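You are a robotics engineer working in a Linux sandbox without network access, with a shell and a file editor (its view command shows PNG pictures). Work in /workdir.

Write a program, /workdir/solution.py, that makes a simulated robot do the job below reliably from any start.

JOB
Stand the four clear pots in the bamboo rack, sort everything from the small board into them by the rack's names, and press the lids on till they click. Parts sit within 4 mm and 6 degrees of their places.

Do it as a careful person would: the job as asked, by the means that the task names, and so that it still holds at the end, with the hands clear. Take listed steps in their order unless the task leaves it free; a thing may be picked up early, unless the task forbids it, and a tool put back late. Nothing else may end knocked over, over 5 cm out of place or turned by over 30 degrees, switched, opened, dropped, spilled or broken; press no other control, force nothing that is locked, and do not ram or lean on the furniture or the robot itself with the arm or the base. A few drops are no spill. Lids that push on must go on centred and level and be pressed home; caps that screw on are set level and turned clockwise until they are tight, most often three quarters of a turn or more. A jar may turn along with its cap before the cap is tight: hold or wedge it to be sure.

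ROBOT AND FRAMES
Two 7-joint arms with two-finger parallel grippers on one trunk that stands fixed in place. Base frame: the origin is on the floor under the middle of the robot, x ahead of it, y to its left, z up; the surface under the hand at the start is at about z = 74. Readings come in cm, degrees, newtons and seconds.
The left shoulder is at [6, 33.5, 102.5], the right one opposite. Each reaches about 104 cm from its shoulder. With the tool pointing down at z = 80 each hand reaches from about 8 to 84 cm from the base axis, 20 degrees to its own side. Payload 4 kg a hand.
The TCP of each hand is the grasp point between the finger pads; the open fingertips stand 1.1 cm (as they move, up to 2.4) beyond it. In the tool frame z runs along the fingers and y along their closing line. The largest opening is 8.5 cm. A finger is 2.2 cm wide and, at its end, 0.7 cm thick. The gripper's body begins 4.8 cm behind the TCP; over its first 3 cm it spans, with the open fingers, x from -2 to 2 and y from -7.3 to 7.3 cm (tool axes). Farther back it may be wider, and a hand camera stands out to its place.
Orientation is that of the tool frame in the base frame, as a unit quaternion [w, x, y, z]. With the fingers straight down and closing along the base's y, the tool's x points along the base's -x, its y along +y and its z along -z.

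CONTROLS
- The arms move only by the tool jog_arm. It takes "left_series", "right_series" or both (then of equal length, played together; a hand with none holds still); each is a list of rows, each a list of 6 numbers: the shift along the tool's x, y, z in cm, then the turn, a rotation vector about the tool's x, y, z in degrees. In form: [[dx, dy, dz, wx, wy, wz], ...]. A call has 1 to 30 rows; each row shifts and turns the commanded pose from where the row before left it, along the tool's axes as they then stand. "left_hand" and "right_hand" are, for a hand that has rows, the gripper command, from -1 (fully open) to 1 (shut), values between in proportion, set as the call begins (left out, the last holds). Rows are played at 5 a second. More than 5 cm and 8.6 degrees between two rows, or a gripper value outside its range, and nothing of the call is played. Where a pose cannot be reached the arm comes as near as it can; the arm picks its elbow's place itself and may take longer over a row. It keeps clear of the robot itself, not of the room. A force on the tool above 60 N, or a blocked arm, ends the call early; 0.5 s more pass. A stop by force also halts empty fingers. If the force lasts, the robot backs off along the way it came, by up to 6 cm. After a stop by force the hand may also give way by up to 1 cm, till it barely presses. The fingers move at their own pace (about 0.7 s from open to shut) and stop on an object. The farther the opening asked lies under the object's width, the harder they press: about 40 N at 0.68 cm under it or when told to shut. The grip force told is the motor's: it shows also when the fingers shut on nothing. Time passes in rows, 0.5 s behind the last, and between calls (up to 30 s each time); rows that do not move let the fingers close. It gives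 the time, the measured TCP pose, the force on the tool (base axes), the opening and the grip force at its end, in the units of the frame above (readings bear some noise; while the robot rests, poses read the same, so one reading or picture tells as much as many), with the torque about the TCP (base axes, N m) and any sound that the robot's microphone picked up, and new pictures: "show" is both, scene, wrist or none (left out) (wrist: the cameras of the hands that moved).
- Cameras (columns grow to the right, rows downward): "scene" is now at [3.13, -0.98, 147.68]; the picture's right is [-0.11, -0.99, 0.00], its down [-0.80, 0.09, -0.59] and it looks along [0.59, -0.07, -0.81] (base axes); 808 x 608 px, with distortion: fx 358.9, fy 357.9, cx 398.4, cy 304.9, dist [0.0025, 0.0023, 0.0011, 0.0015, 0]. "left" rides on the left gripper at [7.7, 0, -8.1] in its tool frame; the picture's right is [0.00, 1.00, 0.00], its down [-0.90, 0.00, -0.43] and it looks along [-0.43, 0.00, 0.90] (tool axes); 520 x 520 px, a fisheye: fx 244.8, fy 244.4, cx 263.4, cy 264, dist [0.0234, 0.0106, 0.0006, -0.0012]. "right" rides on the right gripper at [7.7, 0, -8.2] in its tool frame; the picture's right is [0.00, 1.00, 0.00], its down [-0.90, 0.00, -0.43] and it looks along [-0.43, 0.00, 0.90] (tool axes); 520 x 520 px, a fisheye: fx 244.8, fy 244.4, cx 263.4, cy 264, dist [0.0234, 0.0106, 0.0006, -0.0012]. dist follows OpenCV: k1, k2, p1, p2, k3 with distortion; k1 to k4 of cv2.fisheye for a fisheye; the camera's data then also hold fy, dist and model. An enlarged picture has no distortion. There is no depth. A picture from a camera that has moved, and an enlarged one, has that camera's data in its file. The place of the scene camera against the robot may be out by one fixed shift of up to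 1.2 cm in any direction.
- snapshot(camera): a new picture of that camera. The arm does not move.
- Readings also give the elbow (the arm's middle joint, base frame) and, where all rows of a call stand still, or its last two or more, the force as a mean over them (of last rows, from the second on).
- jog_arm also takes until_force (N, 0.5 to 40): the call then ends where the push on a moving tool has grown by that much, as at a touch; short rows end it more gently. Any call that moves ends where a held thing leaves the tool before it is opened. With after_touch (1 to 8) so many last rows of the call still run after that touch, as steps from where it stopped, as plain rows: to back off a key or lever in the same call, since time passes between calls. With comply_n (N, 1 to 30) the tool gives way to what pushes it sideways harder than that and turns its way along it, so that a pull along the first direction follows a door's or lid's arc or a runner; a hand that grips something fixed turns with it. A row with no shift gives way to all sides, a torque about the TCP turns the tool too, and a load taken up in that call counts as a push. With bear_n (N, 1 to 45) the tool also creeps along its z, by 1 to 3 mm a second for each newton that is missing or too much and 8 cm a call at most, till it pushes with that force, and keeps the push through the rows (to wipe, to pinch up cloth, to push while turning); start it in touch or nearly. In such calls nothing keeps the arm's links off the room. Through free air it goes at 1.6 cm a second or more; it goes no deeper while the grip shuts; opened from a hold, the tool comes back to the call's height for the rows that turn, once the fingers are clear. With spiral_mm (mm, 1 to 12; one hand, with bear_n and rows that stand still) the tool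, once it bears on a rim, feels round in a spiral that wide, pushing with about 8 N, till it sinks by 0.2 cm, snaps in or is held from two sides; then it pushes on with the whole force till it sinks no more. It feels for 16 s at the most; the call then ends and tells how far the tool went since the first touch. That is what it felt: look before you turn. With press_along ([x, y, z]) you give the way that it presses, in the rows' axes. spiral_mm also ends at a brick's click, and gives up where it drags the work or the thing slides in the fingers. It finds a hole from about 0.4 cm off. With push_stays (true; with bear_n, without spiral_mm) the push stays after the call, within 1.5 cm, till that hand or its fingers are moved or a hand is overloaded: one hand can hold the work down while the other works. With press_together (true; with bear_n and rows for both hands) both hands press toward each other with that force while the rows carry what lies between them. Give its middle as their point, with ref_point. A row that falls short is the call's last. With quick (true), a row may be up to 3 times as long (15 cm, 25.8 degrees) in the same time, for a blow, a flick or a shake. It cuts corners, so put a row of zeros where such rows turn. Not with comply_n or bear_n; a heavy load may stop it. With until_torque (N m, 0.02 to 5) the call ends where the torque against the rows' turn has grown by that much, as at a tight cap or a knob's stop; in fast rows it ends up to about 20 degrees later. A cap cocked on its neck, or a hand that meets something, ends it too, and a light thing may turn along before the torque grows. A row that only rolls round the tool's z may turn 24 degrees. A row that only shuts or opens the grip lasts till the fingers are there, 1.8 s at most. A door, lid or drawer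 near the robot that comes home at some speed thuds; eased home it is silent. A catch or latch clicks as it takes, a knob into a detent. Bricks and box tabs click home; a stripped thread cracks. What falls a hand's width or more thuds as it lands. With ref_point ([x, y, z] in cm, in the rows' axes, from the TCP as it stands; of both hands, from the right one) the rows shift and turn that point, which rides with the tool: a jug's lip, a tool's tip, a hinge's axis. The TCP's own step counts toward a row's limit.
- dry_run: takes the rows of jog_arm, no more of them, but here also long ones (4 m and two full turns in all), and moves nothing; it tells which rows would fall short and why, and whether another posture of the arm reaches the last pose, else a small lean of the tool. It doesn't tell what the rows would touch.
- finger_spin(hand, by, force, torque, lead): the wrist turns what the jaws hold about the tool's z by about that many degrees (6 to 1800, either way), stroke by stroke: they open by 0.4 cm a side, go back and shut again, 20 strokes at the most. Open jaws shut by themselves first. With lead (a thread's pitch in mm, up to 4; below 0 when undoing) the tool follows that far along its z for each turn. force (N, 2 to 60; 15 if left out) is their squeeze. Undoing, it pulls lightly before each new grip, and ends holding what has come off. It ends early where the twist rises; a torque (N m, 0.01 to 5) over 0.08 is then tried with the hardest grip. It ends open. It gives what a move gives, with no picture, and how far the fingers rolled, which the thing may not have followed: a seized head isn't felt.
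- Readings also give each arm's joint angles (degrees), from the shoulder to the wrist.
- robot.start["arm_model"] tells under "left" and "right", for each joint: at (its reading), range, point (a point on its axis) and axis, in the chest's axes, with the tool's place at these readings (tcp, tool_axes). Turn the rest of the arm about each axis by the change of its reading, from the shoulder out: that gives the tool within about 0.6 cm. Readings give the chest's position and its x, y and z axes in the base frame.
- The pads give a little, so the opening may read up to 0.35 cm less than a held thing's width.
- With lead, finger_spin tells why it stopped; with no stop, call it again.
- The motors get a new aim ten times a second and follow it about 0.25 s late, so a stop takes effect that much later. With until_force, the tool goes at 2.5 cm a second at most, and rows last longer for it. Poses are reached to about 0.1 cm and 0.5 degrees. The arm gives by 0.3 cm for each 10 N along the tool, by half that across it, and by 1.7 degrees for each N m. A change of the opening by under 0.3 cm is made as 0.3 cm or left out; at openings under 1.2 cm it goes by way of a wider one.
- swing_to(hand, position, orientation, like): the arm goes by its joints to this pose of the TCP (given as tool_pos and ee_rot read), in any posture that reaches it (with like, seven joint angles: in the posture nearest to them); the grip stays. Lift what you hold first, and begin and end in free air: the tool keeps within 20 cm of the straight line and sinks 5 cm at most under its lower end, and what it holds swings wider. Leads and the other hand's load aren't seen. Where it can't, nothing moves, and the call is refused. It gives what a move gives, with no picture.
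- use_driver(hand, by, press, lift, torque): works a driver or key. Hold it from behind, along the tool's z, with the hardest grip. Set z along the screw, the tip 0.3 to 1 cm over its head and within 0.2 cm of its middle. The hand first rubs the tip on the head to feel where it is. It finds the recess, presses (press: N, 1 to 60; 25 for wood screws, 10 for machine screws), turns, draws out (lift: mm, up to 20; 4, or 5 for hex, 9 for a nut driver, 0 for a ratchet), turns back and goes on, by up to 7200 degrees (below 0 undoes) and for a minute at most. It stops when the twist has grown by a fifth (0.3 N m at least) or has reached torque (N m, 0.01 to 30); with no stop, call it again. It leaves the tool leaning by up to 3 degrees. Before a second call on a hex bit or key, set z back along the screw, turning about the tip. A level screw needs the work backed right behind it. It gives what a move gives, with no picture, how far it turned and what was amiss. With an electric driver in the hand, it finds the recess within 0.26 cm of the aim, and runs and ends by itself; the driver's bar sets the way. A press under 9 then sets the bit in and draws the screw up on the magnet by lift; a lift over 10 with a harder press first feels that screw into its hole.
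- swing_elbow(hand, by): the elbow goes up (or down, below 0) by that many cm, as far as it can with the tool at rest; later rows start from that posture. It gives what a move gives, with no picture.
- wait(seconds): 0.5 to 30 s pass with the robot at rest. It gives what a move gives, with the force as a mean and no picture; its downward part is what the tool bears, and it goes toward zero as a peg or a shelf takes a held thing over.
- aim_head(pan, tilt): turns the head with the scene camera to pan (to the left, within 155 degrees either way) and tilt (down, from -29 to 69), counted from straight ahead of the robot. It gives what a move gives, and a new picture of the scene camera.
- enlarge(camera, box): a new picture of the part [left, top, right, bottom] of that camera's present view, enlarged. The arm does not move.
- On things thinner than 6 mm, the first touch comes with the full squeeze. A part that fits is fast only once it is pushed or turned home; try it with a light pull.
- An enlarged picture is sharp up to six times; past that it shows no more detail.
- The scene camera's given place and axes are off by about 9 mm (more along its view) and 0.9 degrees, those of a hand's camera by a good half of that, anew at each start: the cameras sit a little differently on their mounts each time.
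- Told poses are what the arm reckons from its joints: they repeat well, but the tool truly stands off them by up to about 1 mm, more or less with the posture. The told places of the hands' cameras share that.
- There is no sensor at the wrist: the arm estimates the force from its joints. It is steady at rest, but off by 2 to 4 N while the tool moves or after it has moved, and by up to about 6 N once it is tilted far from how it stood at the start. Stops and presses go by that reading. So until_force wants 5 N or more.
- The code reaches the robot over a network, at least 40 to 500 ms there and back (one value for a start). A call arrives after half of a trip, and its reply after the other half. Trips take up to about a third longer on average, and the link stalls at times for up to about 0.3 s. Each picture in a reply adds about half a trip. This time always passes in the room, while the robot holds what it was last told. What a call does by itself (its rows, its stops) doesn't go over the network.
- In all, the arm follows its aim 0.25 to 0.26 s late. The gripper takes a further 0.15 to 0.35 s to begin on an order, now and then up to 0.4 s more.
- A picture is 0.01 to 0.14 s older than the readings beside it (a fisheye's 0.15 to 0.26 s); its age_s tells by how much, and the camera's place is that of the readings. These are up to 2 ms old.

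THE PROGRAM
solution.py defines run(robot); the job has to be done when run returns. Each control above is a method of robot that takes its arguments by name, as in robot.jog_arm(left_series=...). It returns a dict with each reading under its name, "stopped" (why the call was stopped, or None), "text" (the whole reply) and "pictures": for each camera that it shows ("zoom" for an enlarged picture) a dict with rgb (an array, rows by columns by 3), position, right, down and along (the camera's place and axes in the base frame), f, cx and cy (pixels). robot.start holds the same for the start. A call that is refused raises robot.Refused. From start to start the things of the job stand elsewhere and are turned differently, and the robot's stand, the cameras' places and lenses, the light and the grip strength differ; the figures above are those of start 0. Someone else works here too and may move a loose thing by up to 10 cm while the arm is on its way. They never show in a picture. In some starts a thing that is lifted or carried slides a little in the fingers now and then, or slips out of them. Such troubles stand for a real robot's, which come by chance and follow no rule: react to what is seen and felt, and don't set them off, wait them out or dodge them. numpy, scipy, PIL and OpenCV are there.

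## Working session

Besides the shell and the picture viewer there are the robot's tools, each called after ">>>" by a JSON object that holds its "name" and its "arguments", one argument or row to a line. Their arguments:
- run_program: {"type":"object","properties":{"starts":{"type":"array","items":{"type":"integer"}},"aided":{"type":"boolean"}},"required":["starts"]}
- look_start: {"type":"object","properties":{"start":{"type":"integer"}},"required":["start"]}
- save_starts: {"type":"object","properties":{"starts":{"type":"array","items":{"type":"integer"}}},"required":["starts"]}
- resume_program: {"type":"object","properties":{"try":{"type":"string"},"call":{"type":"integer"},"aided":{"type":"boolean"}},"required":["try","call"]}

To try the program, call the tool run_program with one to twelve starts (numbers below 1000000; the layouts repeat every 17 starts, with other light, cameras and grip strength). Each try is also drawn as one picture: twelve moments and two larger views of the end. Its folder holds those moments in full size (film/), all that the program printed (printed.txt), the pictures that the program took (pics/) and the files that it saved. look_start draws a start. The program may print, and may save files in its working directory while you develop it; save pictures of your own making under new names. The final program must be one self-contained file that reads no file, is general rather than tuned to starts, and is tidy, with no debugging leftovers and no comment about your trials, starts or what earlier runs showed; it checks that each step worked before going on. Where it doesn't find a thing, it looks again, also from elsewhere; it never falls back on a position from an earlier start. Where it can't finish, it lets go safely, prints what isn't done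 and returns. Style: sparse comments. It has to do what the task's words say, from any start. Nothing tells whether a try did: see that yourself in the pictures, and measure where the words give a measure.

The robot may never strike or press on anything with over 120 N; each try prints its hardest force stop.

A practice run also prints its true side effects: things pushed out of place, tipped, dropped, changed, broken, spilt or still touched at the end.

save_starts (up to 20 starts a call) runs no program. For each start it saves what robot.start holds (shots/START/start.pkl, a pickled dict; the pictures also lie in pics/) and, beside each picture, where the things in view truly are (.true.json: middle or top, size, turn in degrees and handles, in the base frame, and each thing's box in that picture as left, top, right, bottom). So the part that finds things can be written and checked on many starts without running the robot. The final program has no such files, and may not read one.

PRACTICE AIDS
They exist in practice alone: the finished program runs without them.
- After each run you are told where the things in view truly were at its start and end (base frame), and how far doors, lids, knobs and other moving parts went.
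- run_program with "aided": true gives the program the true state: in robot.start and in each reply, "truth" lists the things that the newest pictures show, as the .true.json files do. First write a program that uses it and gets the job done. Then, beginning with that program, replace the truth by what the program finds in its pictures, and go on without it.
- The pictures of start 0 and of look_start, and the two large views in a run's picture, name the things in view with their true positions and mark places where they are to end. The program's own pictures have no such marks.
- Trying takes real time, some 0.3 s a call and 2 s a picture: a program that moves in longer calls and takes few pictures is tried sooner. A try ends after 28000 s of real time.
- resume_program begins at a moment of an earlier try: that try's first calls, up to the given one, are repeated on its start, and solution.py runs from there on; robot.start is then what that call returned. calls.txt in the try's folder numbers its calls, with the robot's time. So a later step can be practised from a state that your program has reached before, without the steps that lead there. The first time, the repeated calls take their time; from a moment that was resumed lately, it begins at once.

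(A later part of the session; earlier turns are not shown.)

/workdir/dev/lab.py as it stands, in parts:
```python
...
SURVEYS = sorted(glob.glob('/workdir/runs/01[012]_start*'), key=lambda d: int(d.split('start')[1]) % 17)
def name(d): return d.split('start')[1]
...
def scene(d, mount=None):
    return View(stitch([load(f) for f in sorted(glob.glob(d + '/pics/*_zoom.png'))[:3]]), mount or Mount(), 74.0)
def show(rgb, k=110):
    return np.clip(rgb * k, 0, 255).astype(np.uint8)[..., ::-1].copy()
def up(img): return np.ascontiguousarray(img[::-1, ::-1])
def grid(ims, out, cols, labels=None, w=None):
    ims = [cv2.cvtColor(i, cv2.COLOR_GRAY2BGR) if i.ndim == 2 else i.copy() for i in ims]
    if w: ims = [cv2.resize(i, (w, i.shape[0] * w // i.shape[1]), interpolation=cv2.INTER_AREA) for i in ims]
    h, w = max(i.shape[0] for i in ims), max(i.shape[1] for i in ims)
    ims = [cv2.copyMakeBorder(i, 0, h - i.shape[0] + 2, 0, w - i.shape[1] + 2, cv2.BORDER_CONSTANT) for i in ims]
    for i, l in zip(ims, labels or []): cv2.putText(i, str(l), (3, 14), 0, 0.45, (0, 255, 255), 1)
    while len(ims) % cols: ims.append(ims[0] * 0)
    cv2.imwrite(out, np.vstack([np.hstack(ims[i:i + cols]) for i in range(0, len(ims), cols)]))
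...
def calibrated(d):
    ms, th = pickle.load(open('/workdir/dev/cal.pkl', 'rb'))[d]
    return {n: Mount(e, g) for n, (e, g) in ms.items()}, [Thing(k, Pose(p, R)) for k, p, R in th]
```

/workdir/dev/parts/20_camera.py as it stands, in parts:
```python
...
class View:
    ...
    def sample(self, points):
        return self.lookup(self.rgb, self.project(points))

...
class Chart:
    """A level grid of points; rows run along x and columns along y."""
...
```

```bash
cd /workdir/dev && cat lab.py t3.py t6.py; cat ../solution.py | tail -80; ls ../runs ../shots
```

```text
import glob, json, pickle, os, sys
import numpy as np, cv2
np.set_printoptions(precision=2, suppress=True, linewidth=170)
def source(upto='99'):
    return ''.join(open(f).read() for f in sorted(glob.glob('/workdir/dev/parts/*.py')) if os.path.basename(f)[:2] <= upto)
for f in sorted(glob.glob('/workdir/dev/parts/*.py')):
    exec(compile(open(f).read(), f, 'exec'))
def load(path):
    p = json.load(open(path[:-4] + '.json')); p['rgb'] = cv2.imread(path)[..., ::-1].copy(); return p
SURVEYS = sorted(glob.glob('/workdir/runs/01[012]_start*'), key=lambda d: int(d.split('start')[1]) % 17)
def name(d): return d.split('start')[1]
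def log(d): return pickle.load(open(d + '/log.pkl', 'rb'))
def truth(d): return log(d)[2][2]['truth']
def scene(d, mount=None):
    return View(stitch([load(f) for f in sorted(glob.glob(d + '/pics/*_zoom.png'))[:3]]), mount or Mount(), 74.0)
def show(rgb, k=110):
    return np.clip(rgb * k, 0, 255).astype(np.uint8)[..., ::-1].copy()
def up(img): return np.ascontiguousarray(img[::-1, ::-1])
def grid(ims, out, cols, labels=None, w=None):
    ims = [cv2.cvtColor(i, cv2.COLOR_GRAY2BGR) if i.ndim == 2 else i.copy() for i in ims]
    if w: ims = [cv2.resize(i, (w, i.shape[0] * w // i.shape[1]), interpolation=cv2.INTER_AREA) for i in ims]
    h, w = max(i.shape[0] for i in ims), max(i.shape[1] for i in ims)
    ims = [cv2.copyMakeBorder(i, 0, h - i.shape[0] + 2, 0, w - i.shape[1] + 2, cv2.BORDER_CONSTANT) for i in ims]
    for i, l in zip(ims, labels or []): cv2.putText(i, str(l), (3, 14), 0, 0.45, (0, 255, 255), 1)
    while len(ims) % cols: ims.append(ims[0] * 0)
    cv2.imwrite(out, np.vstack([np.hstack(ims[i:i + cols]) for i in range(0, len(ims), cols)]))
def hand_views(d, mounts, only=None):
    out = []; last = None
    for i, (n, k, r) in enumerate(log(d)):
        if 'left_tool_pos' in r: last = r
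        if n == 'snapshot' and k['camera'] in HANDS:
            h = k['camera']; f = min(glob.glob(f'{d}/pics/*_{h}.png'), key=lambda f: np.linalg.norm(np.array(json.load(open(f[:-4] + '.json'))['position']) - r['pictures'][h]['position']))
            v = View(load(f), mounts[h], 74.0, Pose(np.array(last[h + '_tool_pos']), from_quaternion(last[h + '_ee_rot'])))
            v.hide_gripper(last[h + '_width']); v.file = f; out.append(v)
    return out
def true_things(tr):
    out = []
    for t in tr:
        c = np.array(t['centre'])
        if t['name'] == 'prep pot': out.append(Thing('pot', Pose(at_height(c, t['foot_top_z'][0] + RIM_HEIGHT))))
        elif 'rack' in t['name']: out.append(Thing('rack', Pose(at_height(c, 76), about_z(t['yaw']))))
        elif 'lid' in t['name']: out.append(Thing('lid', Pose(at_height(c, t['foot_top_z'][0] + PLUG_DEPTH))))
        else: out.append(Thing([k for k in WANTED if k in t['name']][0], Pose(c, about_z(t['yaw'] + 45))))
    return out
def draw(view, things, im=None, colour=(0, 0, 255), k=1):
    im = show(view.rgb) if im is None else im
    for t in things:
        if t.kind in ('jalapeno', 'thyme', 'scallion'):
            pts = [rectangle(HALF_SIZE[t.kind][:2], 0.4)[0]]
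        else: pts = [o[0] for o in outlines(t.kind, t.pose.inverse() @ view.pose.p)]
        for q in view.project(t.pose @ np.vstack(pts)):
            cv2.circle(im, tuple(int(round(v)) for v in (q + .5) * k - .5), 0 if k == 1 else 1, colour, -1)
    return im
def calibrated(d):
    ms, th = pickle.load(open('/workdir/dev/cal.pkl', 'rb'))[d]
    return {n: Mount(e, g) for n, (e, g) in ms.items()}, [Thing(k, Pose(p, R)) for k, p, R in th]
from lab import *
import time
res={}
for d in SURVEYS[:int(sys.argv[1])]:
    t0=time.time()
    m={n:Mount() for n in ('left','right','scene')}
    sv=scene(d,m['scene']); hv=hand_views(d,m)
    T=[t for t in true_things(truth(d)) if t.kind in('pot','rack')]
    things=[Thing(t.kind,fit(sv,t,sliding(1.5,1)).pose) for t in T]
    e0=np.array([a.p-b.p for a,b in zip(things,T)])
    out=calibrate([sv]+hv,things,m)
    e=np.array([a.p-b.p for a,b in zip(things,T)])
    print(name(d),np.array(out),'before',e0.mean(0)[:2],'after',e.mean(0),e.std(0)[:2].max().round(2),'L',m['left'].error,'R',m['right'].error,f'{time.time()-t0:.0f}s')
    res[d]=(m,things)
pickle.dump({d:({n:(a.error,a.gain) for n,a in m.items()},[(t.kind,t.p,t.pose.R) for t in th]) for d,(m,th) in res.items()},open('cal.pkl','wb'))
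from lab import *
ims=[]
for d in SURVEYS:
    m,th=calibrated(d); v=scene(d,m['scene']); T=true_things(truth(d))
    area=find_table(v,74); rack=find_rack(v,area,74)[0]
    sh=find_sheets(v,((rack.p[0]+3,100),(area[1][0],85)),74)
    lab_=read_labels(v,rack); L=read_labels.debug
    print(name(d),list(lab_.values()),[(s.p[:2].round(1).tolist(),round(bearing(s.pose.R[:,0]))) for s in sh])
    im=show(v.rgb)
    for s in sh:
        t=np.tan(np.radians(SHEET_LEAN))*30
        c=s.pose@[[-21,t,30],[-21,0,0],[21,0,0],[21,t,30]]
        cv2.polylines(im,[v.project(c).astype(np.int32)],False,(255,0,255),2)
    ims.append(im[:260,:1400])
grid(ims,'m0.png',3,[name(d) for d in SURVEYS],w=640)
        q = s.r[h + '_ee_rot']
        return np.array(s.r[h + '_tool_pos'], float), Rot.from_quat([q[1], q[2], q[3], q[0]]).as_matrix()
    def call(s, name, **k):
        r = getattr(s.robot, name)(**k)
        if 'left_tool_pos' in r: s.r = r
        s.log.append((name, k, {a: ({c: {x: y for x, y in p.items() if x != 'rgb'} for c, p in b.items()} if a == 'pictures' else b) for a, b in r.items()}))
        return r
    def save(s): pickle.dump(s.log, open('log.pkl', 'wb'))
    def rows(s, h, p, R=None, step=4.0, turn=8.0, start=None):
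        p0, R0 = start or s.pose(h)
        R = R0 if R is None else R
        p = np.asarray(p, float)
        w = Rot.from_matrix(R0.T @ R).as_rotvec()
        n = int(max(1, np.ceil(np.linalg.norm(p - p0) / step), np.ceil(np.degrees(np.linalg.norm(w)) / turn)))
        out = []
        for i in range(n):
            Ri = R0 @ Rot.from_rotvec(w * i / n).as_matrix()
            out.append([float(v) for v in list(Ri.T @ (p - p0) / n) + list(np.degrees(w) / n)])
        return out
    def go(s, h, p, R=None, w=None, step=4.0, turn=8.0, hold=0, **k):
        rows = s.rows(h, p, R, step, turn) + [[0] * 6] * hold
        if w is not None: k[h + '_hand'] = cmd(w)
        show = k.pop('show', None)
        while rows:
            kk = dict(k)
            if len(rows) <= 30 and show: kk['show'] = show
            r = s.call('jog_arm', **{h + '_series': rows[:30]}, **kk)
            rows = rows[30:]
            if r['stopped']: break
        return r
    def grip(s, h, w, n=5, **k):
        return s.call('jog_arm', **{h + '_series': [[0] * 6] * n, h + '_hand': cmd(w)}, **k)
    def say(s, h, tag=''):
        r = s.r
        extra = [l for l in r['text'].split('\n') if not any(l.startswith(x) for x in ('t:', 'left_', 'right_', 'chest', 'head pan', 'left joints', 'right joints'))]
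        p, R = s.pose(h)
        print(f"[{len(s.log)}] {tag} t={r['t']} p={p} zaxis={R[:,2]} F={r[h+'_wrist_force']} T={r[h+'_wrist_torque']} w={r[h+'_width']} gf={r[h+'_gripper_force']} {'STOP' if r['stopped'] else ''} {[e[:90] for e in extra if not e.startswith('stopped in')]}")
    def project(s, pic, P):
        P = np.atleast_2d(P) - pic['position']
        x, y, z = P @ pic['right'], P @ pic['down'], P @ pic['along']
        if pic.get('model') == 'fisheye':
            r = np.hypot(x, y); th = np.arctan2(r, z); k = pic['dist']
            d = th * (1 + k[0] * th**2 + k[1] * th**4 + k[2] * th**6 + k[3] * th**8) / np.maximum(r, 1e-9)
            return np.c_[pic['cx'] + pic['f'] * x * d, pic['cy'] + pic['fy'] * y * d]
        return np.c_[pic['cx'] + pic['f'] * x / z, pic['cy'] + pic['f'] * y / z]
    def zoom(s, cam, P, half):
        pic = s.call('snapshot', camera=cam)['pictures'][cam]
        u, v = s.project(pic, P)[0]
        return s.call('enlarge', camera=cam, box=[int(u - half), int(v - half * (0.75 if cam == 'scene' else 1)), int(u + half), int(v + half * (0.75 if cam == 'scene' else 1))])
    def tr(s, name, p):
        ts = [t for t in s.r['truth'] if t['name'] == name]
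        if not ts: print('   none'); return
        t = min(ts, key=lambda t: np.linalg.norm(np.array(t['centre'][:2]) - np.array(p[:2])))
        print('   ', t['name'], t['centre'], t['yaw'], t['tilt'], t['foot_top_z']); return t
def run(robot):
    b = B(robot)
    pots = np.array([t['centre'] for t in b.r['truth'] if t['name'] == 'prep pot'])
    mid = pots.mean(0)
    def swing(h, P, like):
        b.call('swing_to', hand=h, position=P.p.tolist(), orientation=to_quaternion(P.R), like=like)
    def go(h, P):
        r = b.go(h, P.p, P.R, hold=1)
        if r['stopped'] or 'out of reach' in r['text']: print('TROUBLE', r['text'])
    park = {'left': tool_pose([50, 46, 112], 50), 'right': tool_pose([54, -34, 113], -45)}
    swing('left', park['left'], [-25, 22, -10, 68, 4, 90, 140])
    swing('right', tool_pose([50, -22, 110], -45), [28, 20, 15, 72, -5, 88, 125])
    go('right', park['right'])
    print(b.r['left_joint angles'], b.r['right_joint angles'])
    pic = b.call('aim_head', pan=0, tilt=50)['pictures']['scene']
    for y0, y1 in ((12, 54), (-26, 16), (-64, -22)):
        c = b.project(pic, np.array([[x, y, 74] for x in (28, 98) for y in (y0, y1)]))
        b.call('enlarge', camera='scene', box=[int(v) for v in np.r_[c.min(0), c.max(0)]])
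    for h, s in SIDE.items():
        for yaw, dy, z, lean in ((30, 4, 93, (0, 0)), (95, 8, 90, (0.3, 0)), (185, 6, 93, (0, 0)), (120, 8, 92, (0, -0.4))):
            R = tool_pose([0, 0, 0], s * yaw, unit(np.array([lean[0], s * lean[1], -1.0])))
            go(h, Pose(at_height(mid, z) + [0, s * dy, 0], R.R))
            b.call('snapshot', camera=h)
        go(h, park[h])
        print(b.r[h + '_joint angles'])
    b.save()
../runs:
002_start0
003_start11
004_start0
005_start0
006_start0
008_start0
009_start0
010_start0
010_start11
010_start12
011_start18
011_start19
011_start20
011_start21
011_start22
011_start23
011_start24
012_start25
012_start26
012_start27
012_start30
012_start31
012_start32
012_start33

../shots:
0
1
10
1000
11
12
13
14
15
16
17
18
19
2
20
21
22
23
24
25
26
27
28
29
3
30
31
32
33
4
5
54321
6
7
777777
8
9
```

View /workdir/start0/pics/000_scene.png

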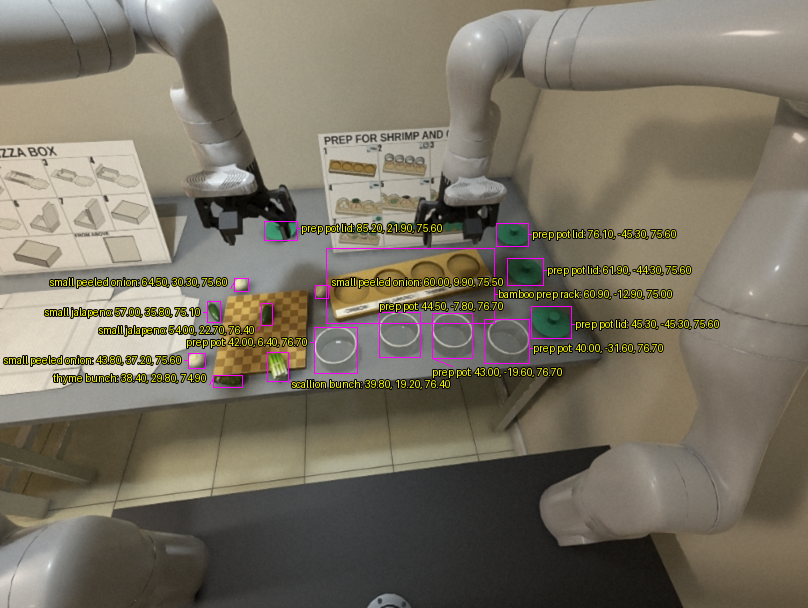

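```bash
cd /workdir; cat shots/0/pics/000_scene.true.json | head -c 3500; echo; ls runs/010_start0 runs/010_start0/pics runs/008_start0/pics; cat runs/008_start0/printed.txt | cut -c1-250 | head -80
```

```text
{"time_s": 0.0, "things": [{"name": "bamboo prep rack", "centre": [60.9, -12.9, 75.0], "size": [42.0, 13.2, 2.0], "yaw": -80.0, "tilt": 0, "foot_top_z": [74.0, 76.0], "box": [326, 248, 494, 323]}, {"name": "prep pot", "centre": [42.0, 6.4, 76.7], "size": [9.1, 9.1, 5.4], "yaw": -80.0, "tilt": 0, "foot_top_z": [74.0, 79.4], "box": [314, 327, 357, 373]}, {"name": "prep pot", "centre": [44.5, -7.8, 76.7], "size": [9.1, 9.1, 5.4], "yaw": -178.0, "tilt": 0, "foot_top_z": [74.0, 79.4], "box": [379, 312, 420, 357]}, {"name": "prep pot", "centre": [43.0, -19.6, 76.7], "size": [9.1, 9.1, 5.4], "yaw": 93.0, "tilt": 0, "foot_top_z": [74.0, 79.4], "box": [432, 313, 472, 358]}, {"name": "prep pot", "centre": [40.0, -31.6, 76.7], "size": [9.1, 9.1, 5.4], "yaw": 3.0, "tilt": 0, "foot_top_z": [74.0, 79.4], "box": [484, 319, 529, 363]}, {"name": "small peeled onion", "centre": [64.5, 30.3, 75.6], "size": [3.3, 3.1, 3.2], "yaw": 104.0, "tilt": 0, "foot_top_z": [74.0, 77.1], "box": [234, 278, 248, 291]}, {"name": "small peeled onion", "centre": [43.8, 37.2, 75.6], "size": [3.3, 3.1, 3.2], "yaw": 28.0, "tilt": 0, "foot_top_z": [74.0, 77.1], "box": [188, 353, 205, 368]}, {"name": "small peeled onion", "centre": [60.0, 9.9, 75.5], "size": [3.3, 3.1, 3.2], "yaw": 70.0, "tilt": 139, "foot_top_z": [73.0, 78.0], "box": [315, 285, 328, 298]}, {"name": "small jalapeno", "centre": [57.0, 35.8, 75.1], "size": [4.7, 4.6, 2.0], "yaw": -157.0, "tilt": 89, "foot_top_z": [71.9, 78.4], "box": [207, 301, 220, 322]}, {"name": "small jalapeno", "centre": [54.0, 22.7, 76.4], "size": [4.7, 4.6, 2.0], "yaw":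 123.0, "tilt": 0, "foot_top_z": [75.4, 77.4], "box": [261, 303, 272, 325]}, {"name": "thyme bunch", "centre": [38.4, 29.8, 74.9], "size": [5.4, 5.4, 1.8], "yaw": -142.0, "tilt": 0, "foot_top_z": [74.0, 75.8], "box": [213, 375, 242, 387]}, {"name": "scallion bunch", "centre": [39.8, 19.2, 76.4], "size": [6.0, 6.0, 2.1], "yaw": -26.0, "tilt": 0, "foot_top_z": [75.4, 77.5], "box": [267, 352, 288, 381]}, {"name": "prep pot lid", "centre": [45.3, -45.3, 75.6], "size": [9.4, 9.4, 3.3], "yaw": -107.0, "tilt": 0, "foot_top_z": [74.0, 77.3], "box": [531, 306, 571, 338]}, {"name": "prep pot lid", "centre": [61.9, -44.3, 75.6], "size": [9.4, 9.4, 3.3], "yaw": 74.0, "tilt": 0, "foot_top_z": [74.0, 77.3], "box": [507, 258, 543, 285]}, {"name": "prep pot lid", "centre": [76.1, -45.3, 75.6], "size": [9.4, 9.4, 3.3], "yaw": 167.0, "tilt": 0, "foot_top_z": [74.0, 77.3], "box": [496, 223, 528, 246]}, {"name": "prep pot lid", "centre": [85.2, 21.9, 75.6], "size": [9.4, 9.4, 3.3], "yaw": -103.0, "tilt": 0, "foot_top_z": [74.0, 77.3], "box": [264, 221, 297, 240]}]}
runs/008_start0/pics:
000_left.json
000_left.png
000_right.json
000_right.png
000_scene.json
000_scene.png
004_right.json
004_right.png
006_right.json
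006_right.png
008_right.json
008_right.png
008_scene.json
008_scene.png
009_scene.json
009_scene.png
010_zoom.json
010_zoom.png
011_right.json
011_right.png
012_right.json
012_right.png
014_right.json
014_right.png
015_right.json
015_right.png
018_left.json
018_left.png
019_left.json
019_left.png
028_left.json
028_left.png
029_left.json
029_left.png
031_left.json
031_left.png
032_left.json
032_left.png
034_left.json
034_left.png
036_right.json
036_right.png
038_right.json
038_right.png
041_right.json
041_right.png
042_right.json
042_right.png
042_scene.json
042_scene.png
043_left.json
043_left.png

runs/010_start0:
calls.txt
film
film.png
log.pkl
pics
printed.txt
solution.py

runs/010_start0/pics:
000_left.json
000_left.png
000_right.json
000_right.png
000_scene.json
000_scene.png
005_scene.json
005_scene.png
006_zoom.json
006_zoom.png
007_zoom.json
007_zoom.png
008_zoom.json
008_zoom.png
010_left.json
010_left.png
013_left.json
013_left.png
015_left.json
015_left.png
018_left.json
018_left.png
022_right.json
022_right.png
024_right.json
024_right.png
027_right.json
027_right.png
029_right.json
029_right.png
[2] swung t=6.9 p=[ 45.02 -18.03 100.03] zaxis=[-0.  0. -1.] F=[1.5, 1.0, 0.1] T=[-0.03, 0.33, -0.13] w=8.51 gf=0.2 j=[51.2, 20.0, 41.9, 95.5, -14.3, 70.0, 83.9] stopped=None []
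[15.81, -21.89, 141.89]
[3]  t=8.6 p=[40.17 -7.85 85.89] zaxis=[ 0. -0. -1.] F=[2.5, 0.1, -0.1] T=[0.07, 0.4, 0.0] w=2.24 gf=0.0 j=[60.3, 31.9, 34.6, 107.3, -23.5, 48.2, 76.3] stopped=None []
[17.69, -13.71, 137.98]
[4] down t=11.8 p=[40.25 -7.83 79.62] zaxis=[-0. -0. -1.] F=[0.8, 0.0, -0.2] T=[-0.02, 0.2, 0.23] w=2.24 gf=0.0 j=[56.0, 38.3, 28.9, 110.2, -28.4, 38.7, 80.3] stopped=None []
[5] shut t=13.7 p=[40.36 -7.82 79.85] zaxis=[ 0.01 -0.   -1.  ] F=[2.0, 0.4, 3.4] T=[-0.19, -0.01, -0.06] w=0.56 gf=37.3 j=[56.5, 37.9, 29.2, 110.7, -28.2, 38.0, 79.9] stopped=None []
    prep pot [44.5, -7.9, 76.8] -179.0 2 [74.0, 79.6]
[6] lift t=14.9 p=[40.13 -7.83 82.86] zaxis=[-0. -0. -1.] F=[1.2, -0.5, 1.1] T=[0.13, 0.35, -0.12] w=0.53 gf=37.4 j=[58.6, 34.9, 32.4, 109.0, -26.3, 43.7, 78.6] stopped=None []
    prep pot [44.2, -7.9, 79.7] -178.0 3 [76.7, 82.7]
[9] over t=17.7 p=[57.09 -7.59 82.91] zaxis=[-0. -0. -1.] F=[0.5, 0.6, -2.9] T=[-0.11, 0.01, 0.07] w=0.53 gf=37.4 j=[43.0, 49.7, 31.8, 77.1, -27.1, 60.9, 82.7] stopped=None []
    prep pot [61.2, -7.6, 79.8] -178.0 4 [76.8, 82.7]
[61.1  -7.69 75.  ]
[10] set t=20.6 p=[57.09 -7.54 80.62] zaxis=[ 0.01 -0.   -1.  ] F=[1.2, 2.1, 1.3] T=[-0.23, 0.2, -0.05] w=0.53 gf=37.6 j=[42.6, 51.1, 30.5, 78.7, -27.7, 57.1, 83.2] stopped=stopped in row 11 (right hand): the force on the tool changed by as much as w
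    prep pot [61.2, -7.6, 77.5] -178.0 3 [74.6, 80.4]
[11] open t=22.6 p=[57.07 -7.54 80.58] zaxis=[ 0.  0. -1.] F=[0.4, -0.1, -1.1] T=[0.04, 0.2, -0.02] w=1.99 gf=0.1 j=[42.3, 51.4, 30.3, 78.2, -27.7, 57.8, 83.2] stopped=None []
    prep pot [61.2, -7.6, 77.3] -178.0 0 [74.6, 80.0]
    prep pot [61.2, -7.6, 77.3] -178.0 0 [74.6, 80.0]
[13]  t=26.0 p=[ 45.06 -35.04  92.07] zaxis=[ 0. -0. -1.] F=[1.0, 0.9, 0.9] T=[-0.11, 0.29, 0.11] w=1.99 gf=0.1 j=[25.7, 22.0, 38.4, 108.9, -16.4, 54.4, 110.3] stopped=None []
[20.8, -26.61, 141.27]
[14]  t=28.6 p=[54.04 22.71 88.44] zaxis=[ 0. -0. -1.] F=[0.8, 0.2, 0.2] T=[-0.01, 0.0, 0.22] w=3.84 gf=0.1 j=[-10.4, 39.3, -36.9, 90.4, 26.2, 59.0, 154.3] stopped=None []
[15] down t=33.4 p=[53.93 22.73 78.06] zaxis=[-0. -0. -1.] F=[0.7, 0.4, 1.7] T=[0.07, 0.13, 0.19] w=3.84 gf=0.1 j=[-7.4, 48.2, -31.6, 96.0, 33.0, 45.4, 148.7] stopped=None []
[16] w2.7 t=35.0 p=[53.93 22.74 78.06] zaxis=[-0. -0. -1.] F=[0.6, 0.3, 1.6] T=[0.09, 0.14, 0.19] w=2.72 gf=0.1 j=[-7.4, 48.2, -31.6, 96.0, 33.0, 45.4, 148.7] stopped=None []
[17] w2.4 t=36.1 p=[53.93 22.74 78.06] zaxis=[-0. -0. -1.] F=[0.7, 0.3, 1.7] T=[0.07, 0.14, 0.2] w=2.44 gf=0.0 j=[-7.4, 48.2, -31.6, 96.0, 33.0, 45.4, 148.7] stopped=None []
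[18] w2.1 t=37.3 p=[53.93 22.74 78.06] zaxis=[-0. -0. -1.] F=[0.6, 0.4, 1.7] T=[0.07, 0.13, 0.19] w=2.13 gf=0.1 j=[-7.4, 48.2, -31.6, 96.0, 33.0, 45.4, 148.7] stopped=None []
[19] w1.8 t=39.2 p=[53.93 22.73 78.07] zaxis=[-0. -0. -1.] F=[0.6, 0.4, 1.7] T=[0.06, 0.13, 0.2] w=1.96 gf=4.8 j=[-7.4, 48.2, -31.6, 96.0, 33.0, 45.4, 148.7] stopped=None []
[20] w1.5 t=40.6 p=[53.94 22.73 78.08] zaxis=[-0. -0. -1.] F=[0.5, 0.4, 1.8] T=[0.07, 0.13, 0.19] w=1.93 gf=18.8 j=[-7.4, 48.2, -31.6, 96.0, 33.0, 45.4, 148.7] stopped=None []
[21] w1.2 t=42.3 p=[53.94 22.73 78.08] zaxis=[ 0. -0. -1.] F=[0.1, 0.6, 4.3] T=[0.06, 0.13, 0.19] w=1.88 gf=24.7 j=[-7.4, 48.1, -31.6, 96.0, 33.0, 45.4, 148.7] stopped=None []
[22]  t=43.2 p=[53.99 22.72 84.98] zaxis=[-0. -0. -1.] F=[0.0, 0.5, -0.1] T=[-0.05, 0.12, 0.05] w=1.88 gf=24.7 j=[-9.9, 42.3, -36.0, 92.7, 28.9, 54.6, 152.0] stopped=None []
    small jalapeno [54.0, 22.6, 83.3] 121.0 0 [82.3, 84.4]
[23]  t=46.6 p=[61.27 -7.67 84.78] zaxis=[ 0.    0.01 -1.  ] F=[-0.4, 1.3, 0.3] T=[-0.23, 0.05, 0.09] w=1.88 gf=24.4 j=[34.7, 63.9, -6.4, 36.1, 6.3, 80.2, 41.4] stopped=None []
    small jalapeno [61.4, -7.5, 83.1] -131.0 0 [82.1, 84.2]
[24] in pot t=51.5 p=[61.3  -7.62 77.68] zaxis=[ 0.01  0.01 -1.  ] F=[-0.5, 1.0, 1.6] T=[-0.05, -0.04, 0.3] w=1.88 gf=24.8 j=[34.4, 67.6, -6.4, 41.1, 6.6, 71.5, 41.1] stopped=stopped in row 20 (left hand): the force on the tool changed by as much as 
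    small jalapeno [61.5, -7.4, 76.0] -131.0 0 [75.0, 77.1]
[25]  t=53.4 p=[61.35 -7.66 77.86] zaxis=[ 0.  0. -1.] F=[0.6, 0.8, 4.2] T=[0.01, 0.17, 0.23] w=2.72 gf=0.3 j=[34.4, 67.6, -6.4, 40.8, 6.6, 71.8, 41.2] stopped=None []
    small jalapeno [61.5, -7.5, 76.0] -130.0 0 [75.0, 77.0]
    small jalapeno [61.5, -7.5, 76.0] -130.0 0 [75.0, 77.0]
    prep pot [61.3, -7.6, 77.3] -178.0 0 [74.6, 80.0]
[28]  t=59.5 p=[ 45.27 -45.4   85.97] zaxis=[ 0. -0. -1.] F=[0.4, 0.9, 1.2] T=[0.01, 0.33, 0.06] w=4.48 gf=0.1 j=[7.1, 30.4, 35.0, 109.9, -23.2, 46.8, 130.3] stopped=None []
[27.51, -31.0, 138.61]
[29] touch lid t=64.7 p=[ 45.29 -45.19  77.17] zaxis=[ 0. -0. -1.] F=[2.0, -0.1, 2.1] T=[0.24, 0.41, 0.13] w=4.48 gf=0.1 j=[1.2, 40.0, 26.8, 113.8, -31.6, 33.4, 137.1] stopped=None []
[31] shut t=67.7 p=[ 45.25 -45.06  77.47] zaxis=[ 0. -0. -1.] F=[0.8, -0.7, 0.2] T=[0.21, 0.22, -0.1] w=2.41 gf=40.0 j=[1.6, 39.6, 27.1, 113.9, -31.2, 33.8, 136.6] stopped=None []
    prep pot lid [45.2, -45.2, 75.7] -107.0 0 [74.0, 77.3]
[32] lift t=68.9 p=[ 45.32 -45.39  86.01] zaxis=[-0. -0. -1.] F=[0.4, -0.2, -0.5] T=[0.08, 0.15, 0.05] w=2.41 gf=40.0 j=[7.0, 30.4, 34.9, 109.6, -23.1, 47.1, 130.2] stopped=None []
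    prep pot lid [45.3, -45.6, 84.2] -107.0 0 [82.5, 85.9]
Traceback (most recent call last):
  File "solution.py", line 112, in run
    b.zoom('left', t['centre'], 45)
    ~~~~~~^^^^^^^^^^^^^^^^^^^^^^^^^
  File "solution.py", line 64, in zoom
    return s.call('enlarge', camera=cam, box=[int(u - half), int(v - half * (0.75 if cam == 'scene' else 1)), int(u + half), int(v + half * (0.75 if cam == 'scene' else 1))])
           ~~~~~~^^^^^^^^^^^^^^^^^^^^^^^^^^^^^^^^^^^^^^^^^^^^^^^^^^^^^^^^^^^^^^^^^^^^^^^^^^^^^^^^^^^^^^^^^^^^^^^^^^^^^^^^^^^^^^^^^^^^^^^^^^^^^^^^^^^^^^^^^^^^^^^^^^^^^^^^^^^^^
  File "solution.py", line 19, in call
    r = getattr(s.robot, name)(**k)
Refused: -142 is not a number from 0 to 520
```

```bash
cd /workdir/dev; cat > t8.py <<'EOF'
from lab import *
ims=[]
for d in SURVEYS[:17]:
    m,th=calibrated(d); v=scene(d,m['scene'])
    ch=Chart(((26,100),(-62,54)),75,0.2)
    ims.append(up(show(v.sample(ch.points))))
grid(ims,'m0.png',4,[int(name(d))%17 for d in SURVEYS],w=480)
EOF
python t8.py
```

```text
(no output)
```

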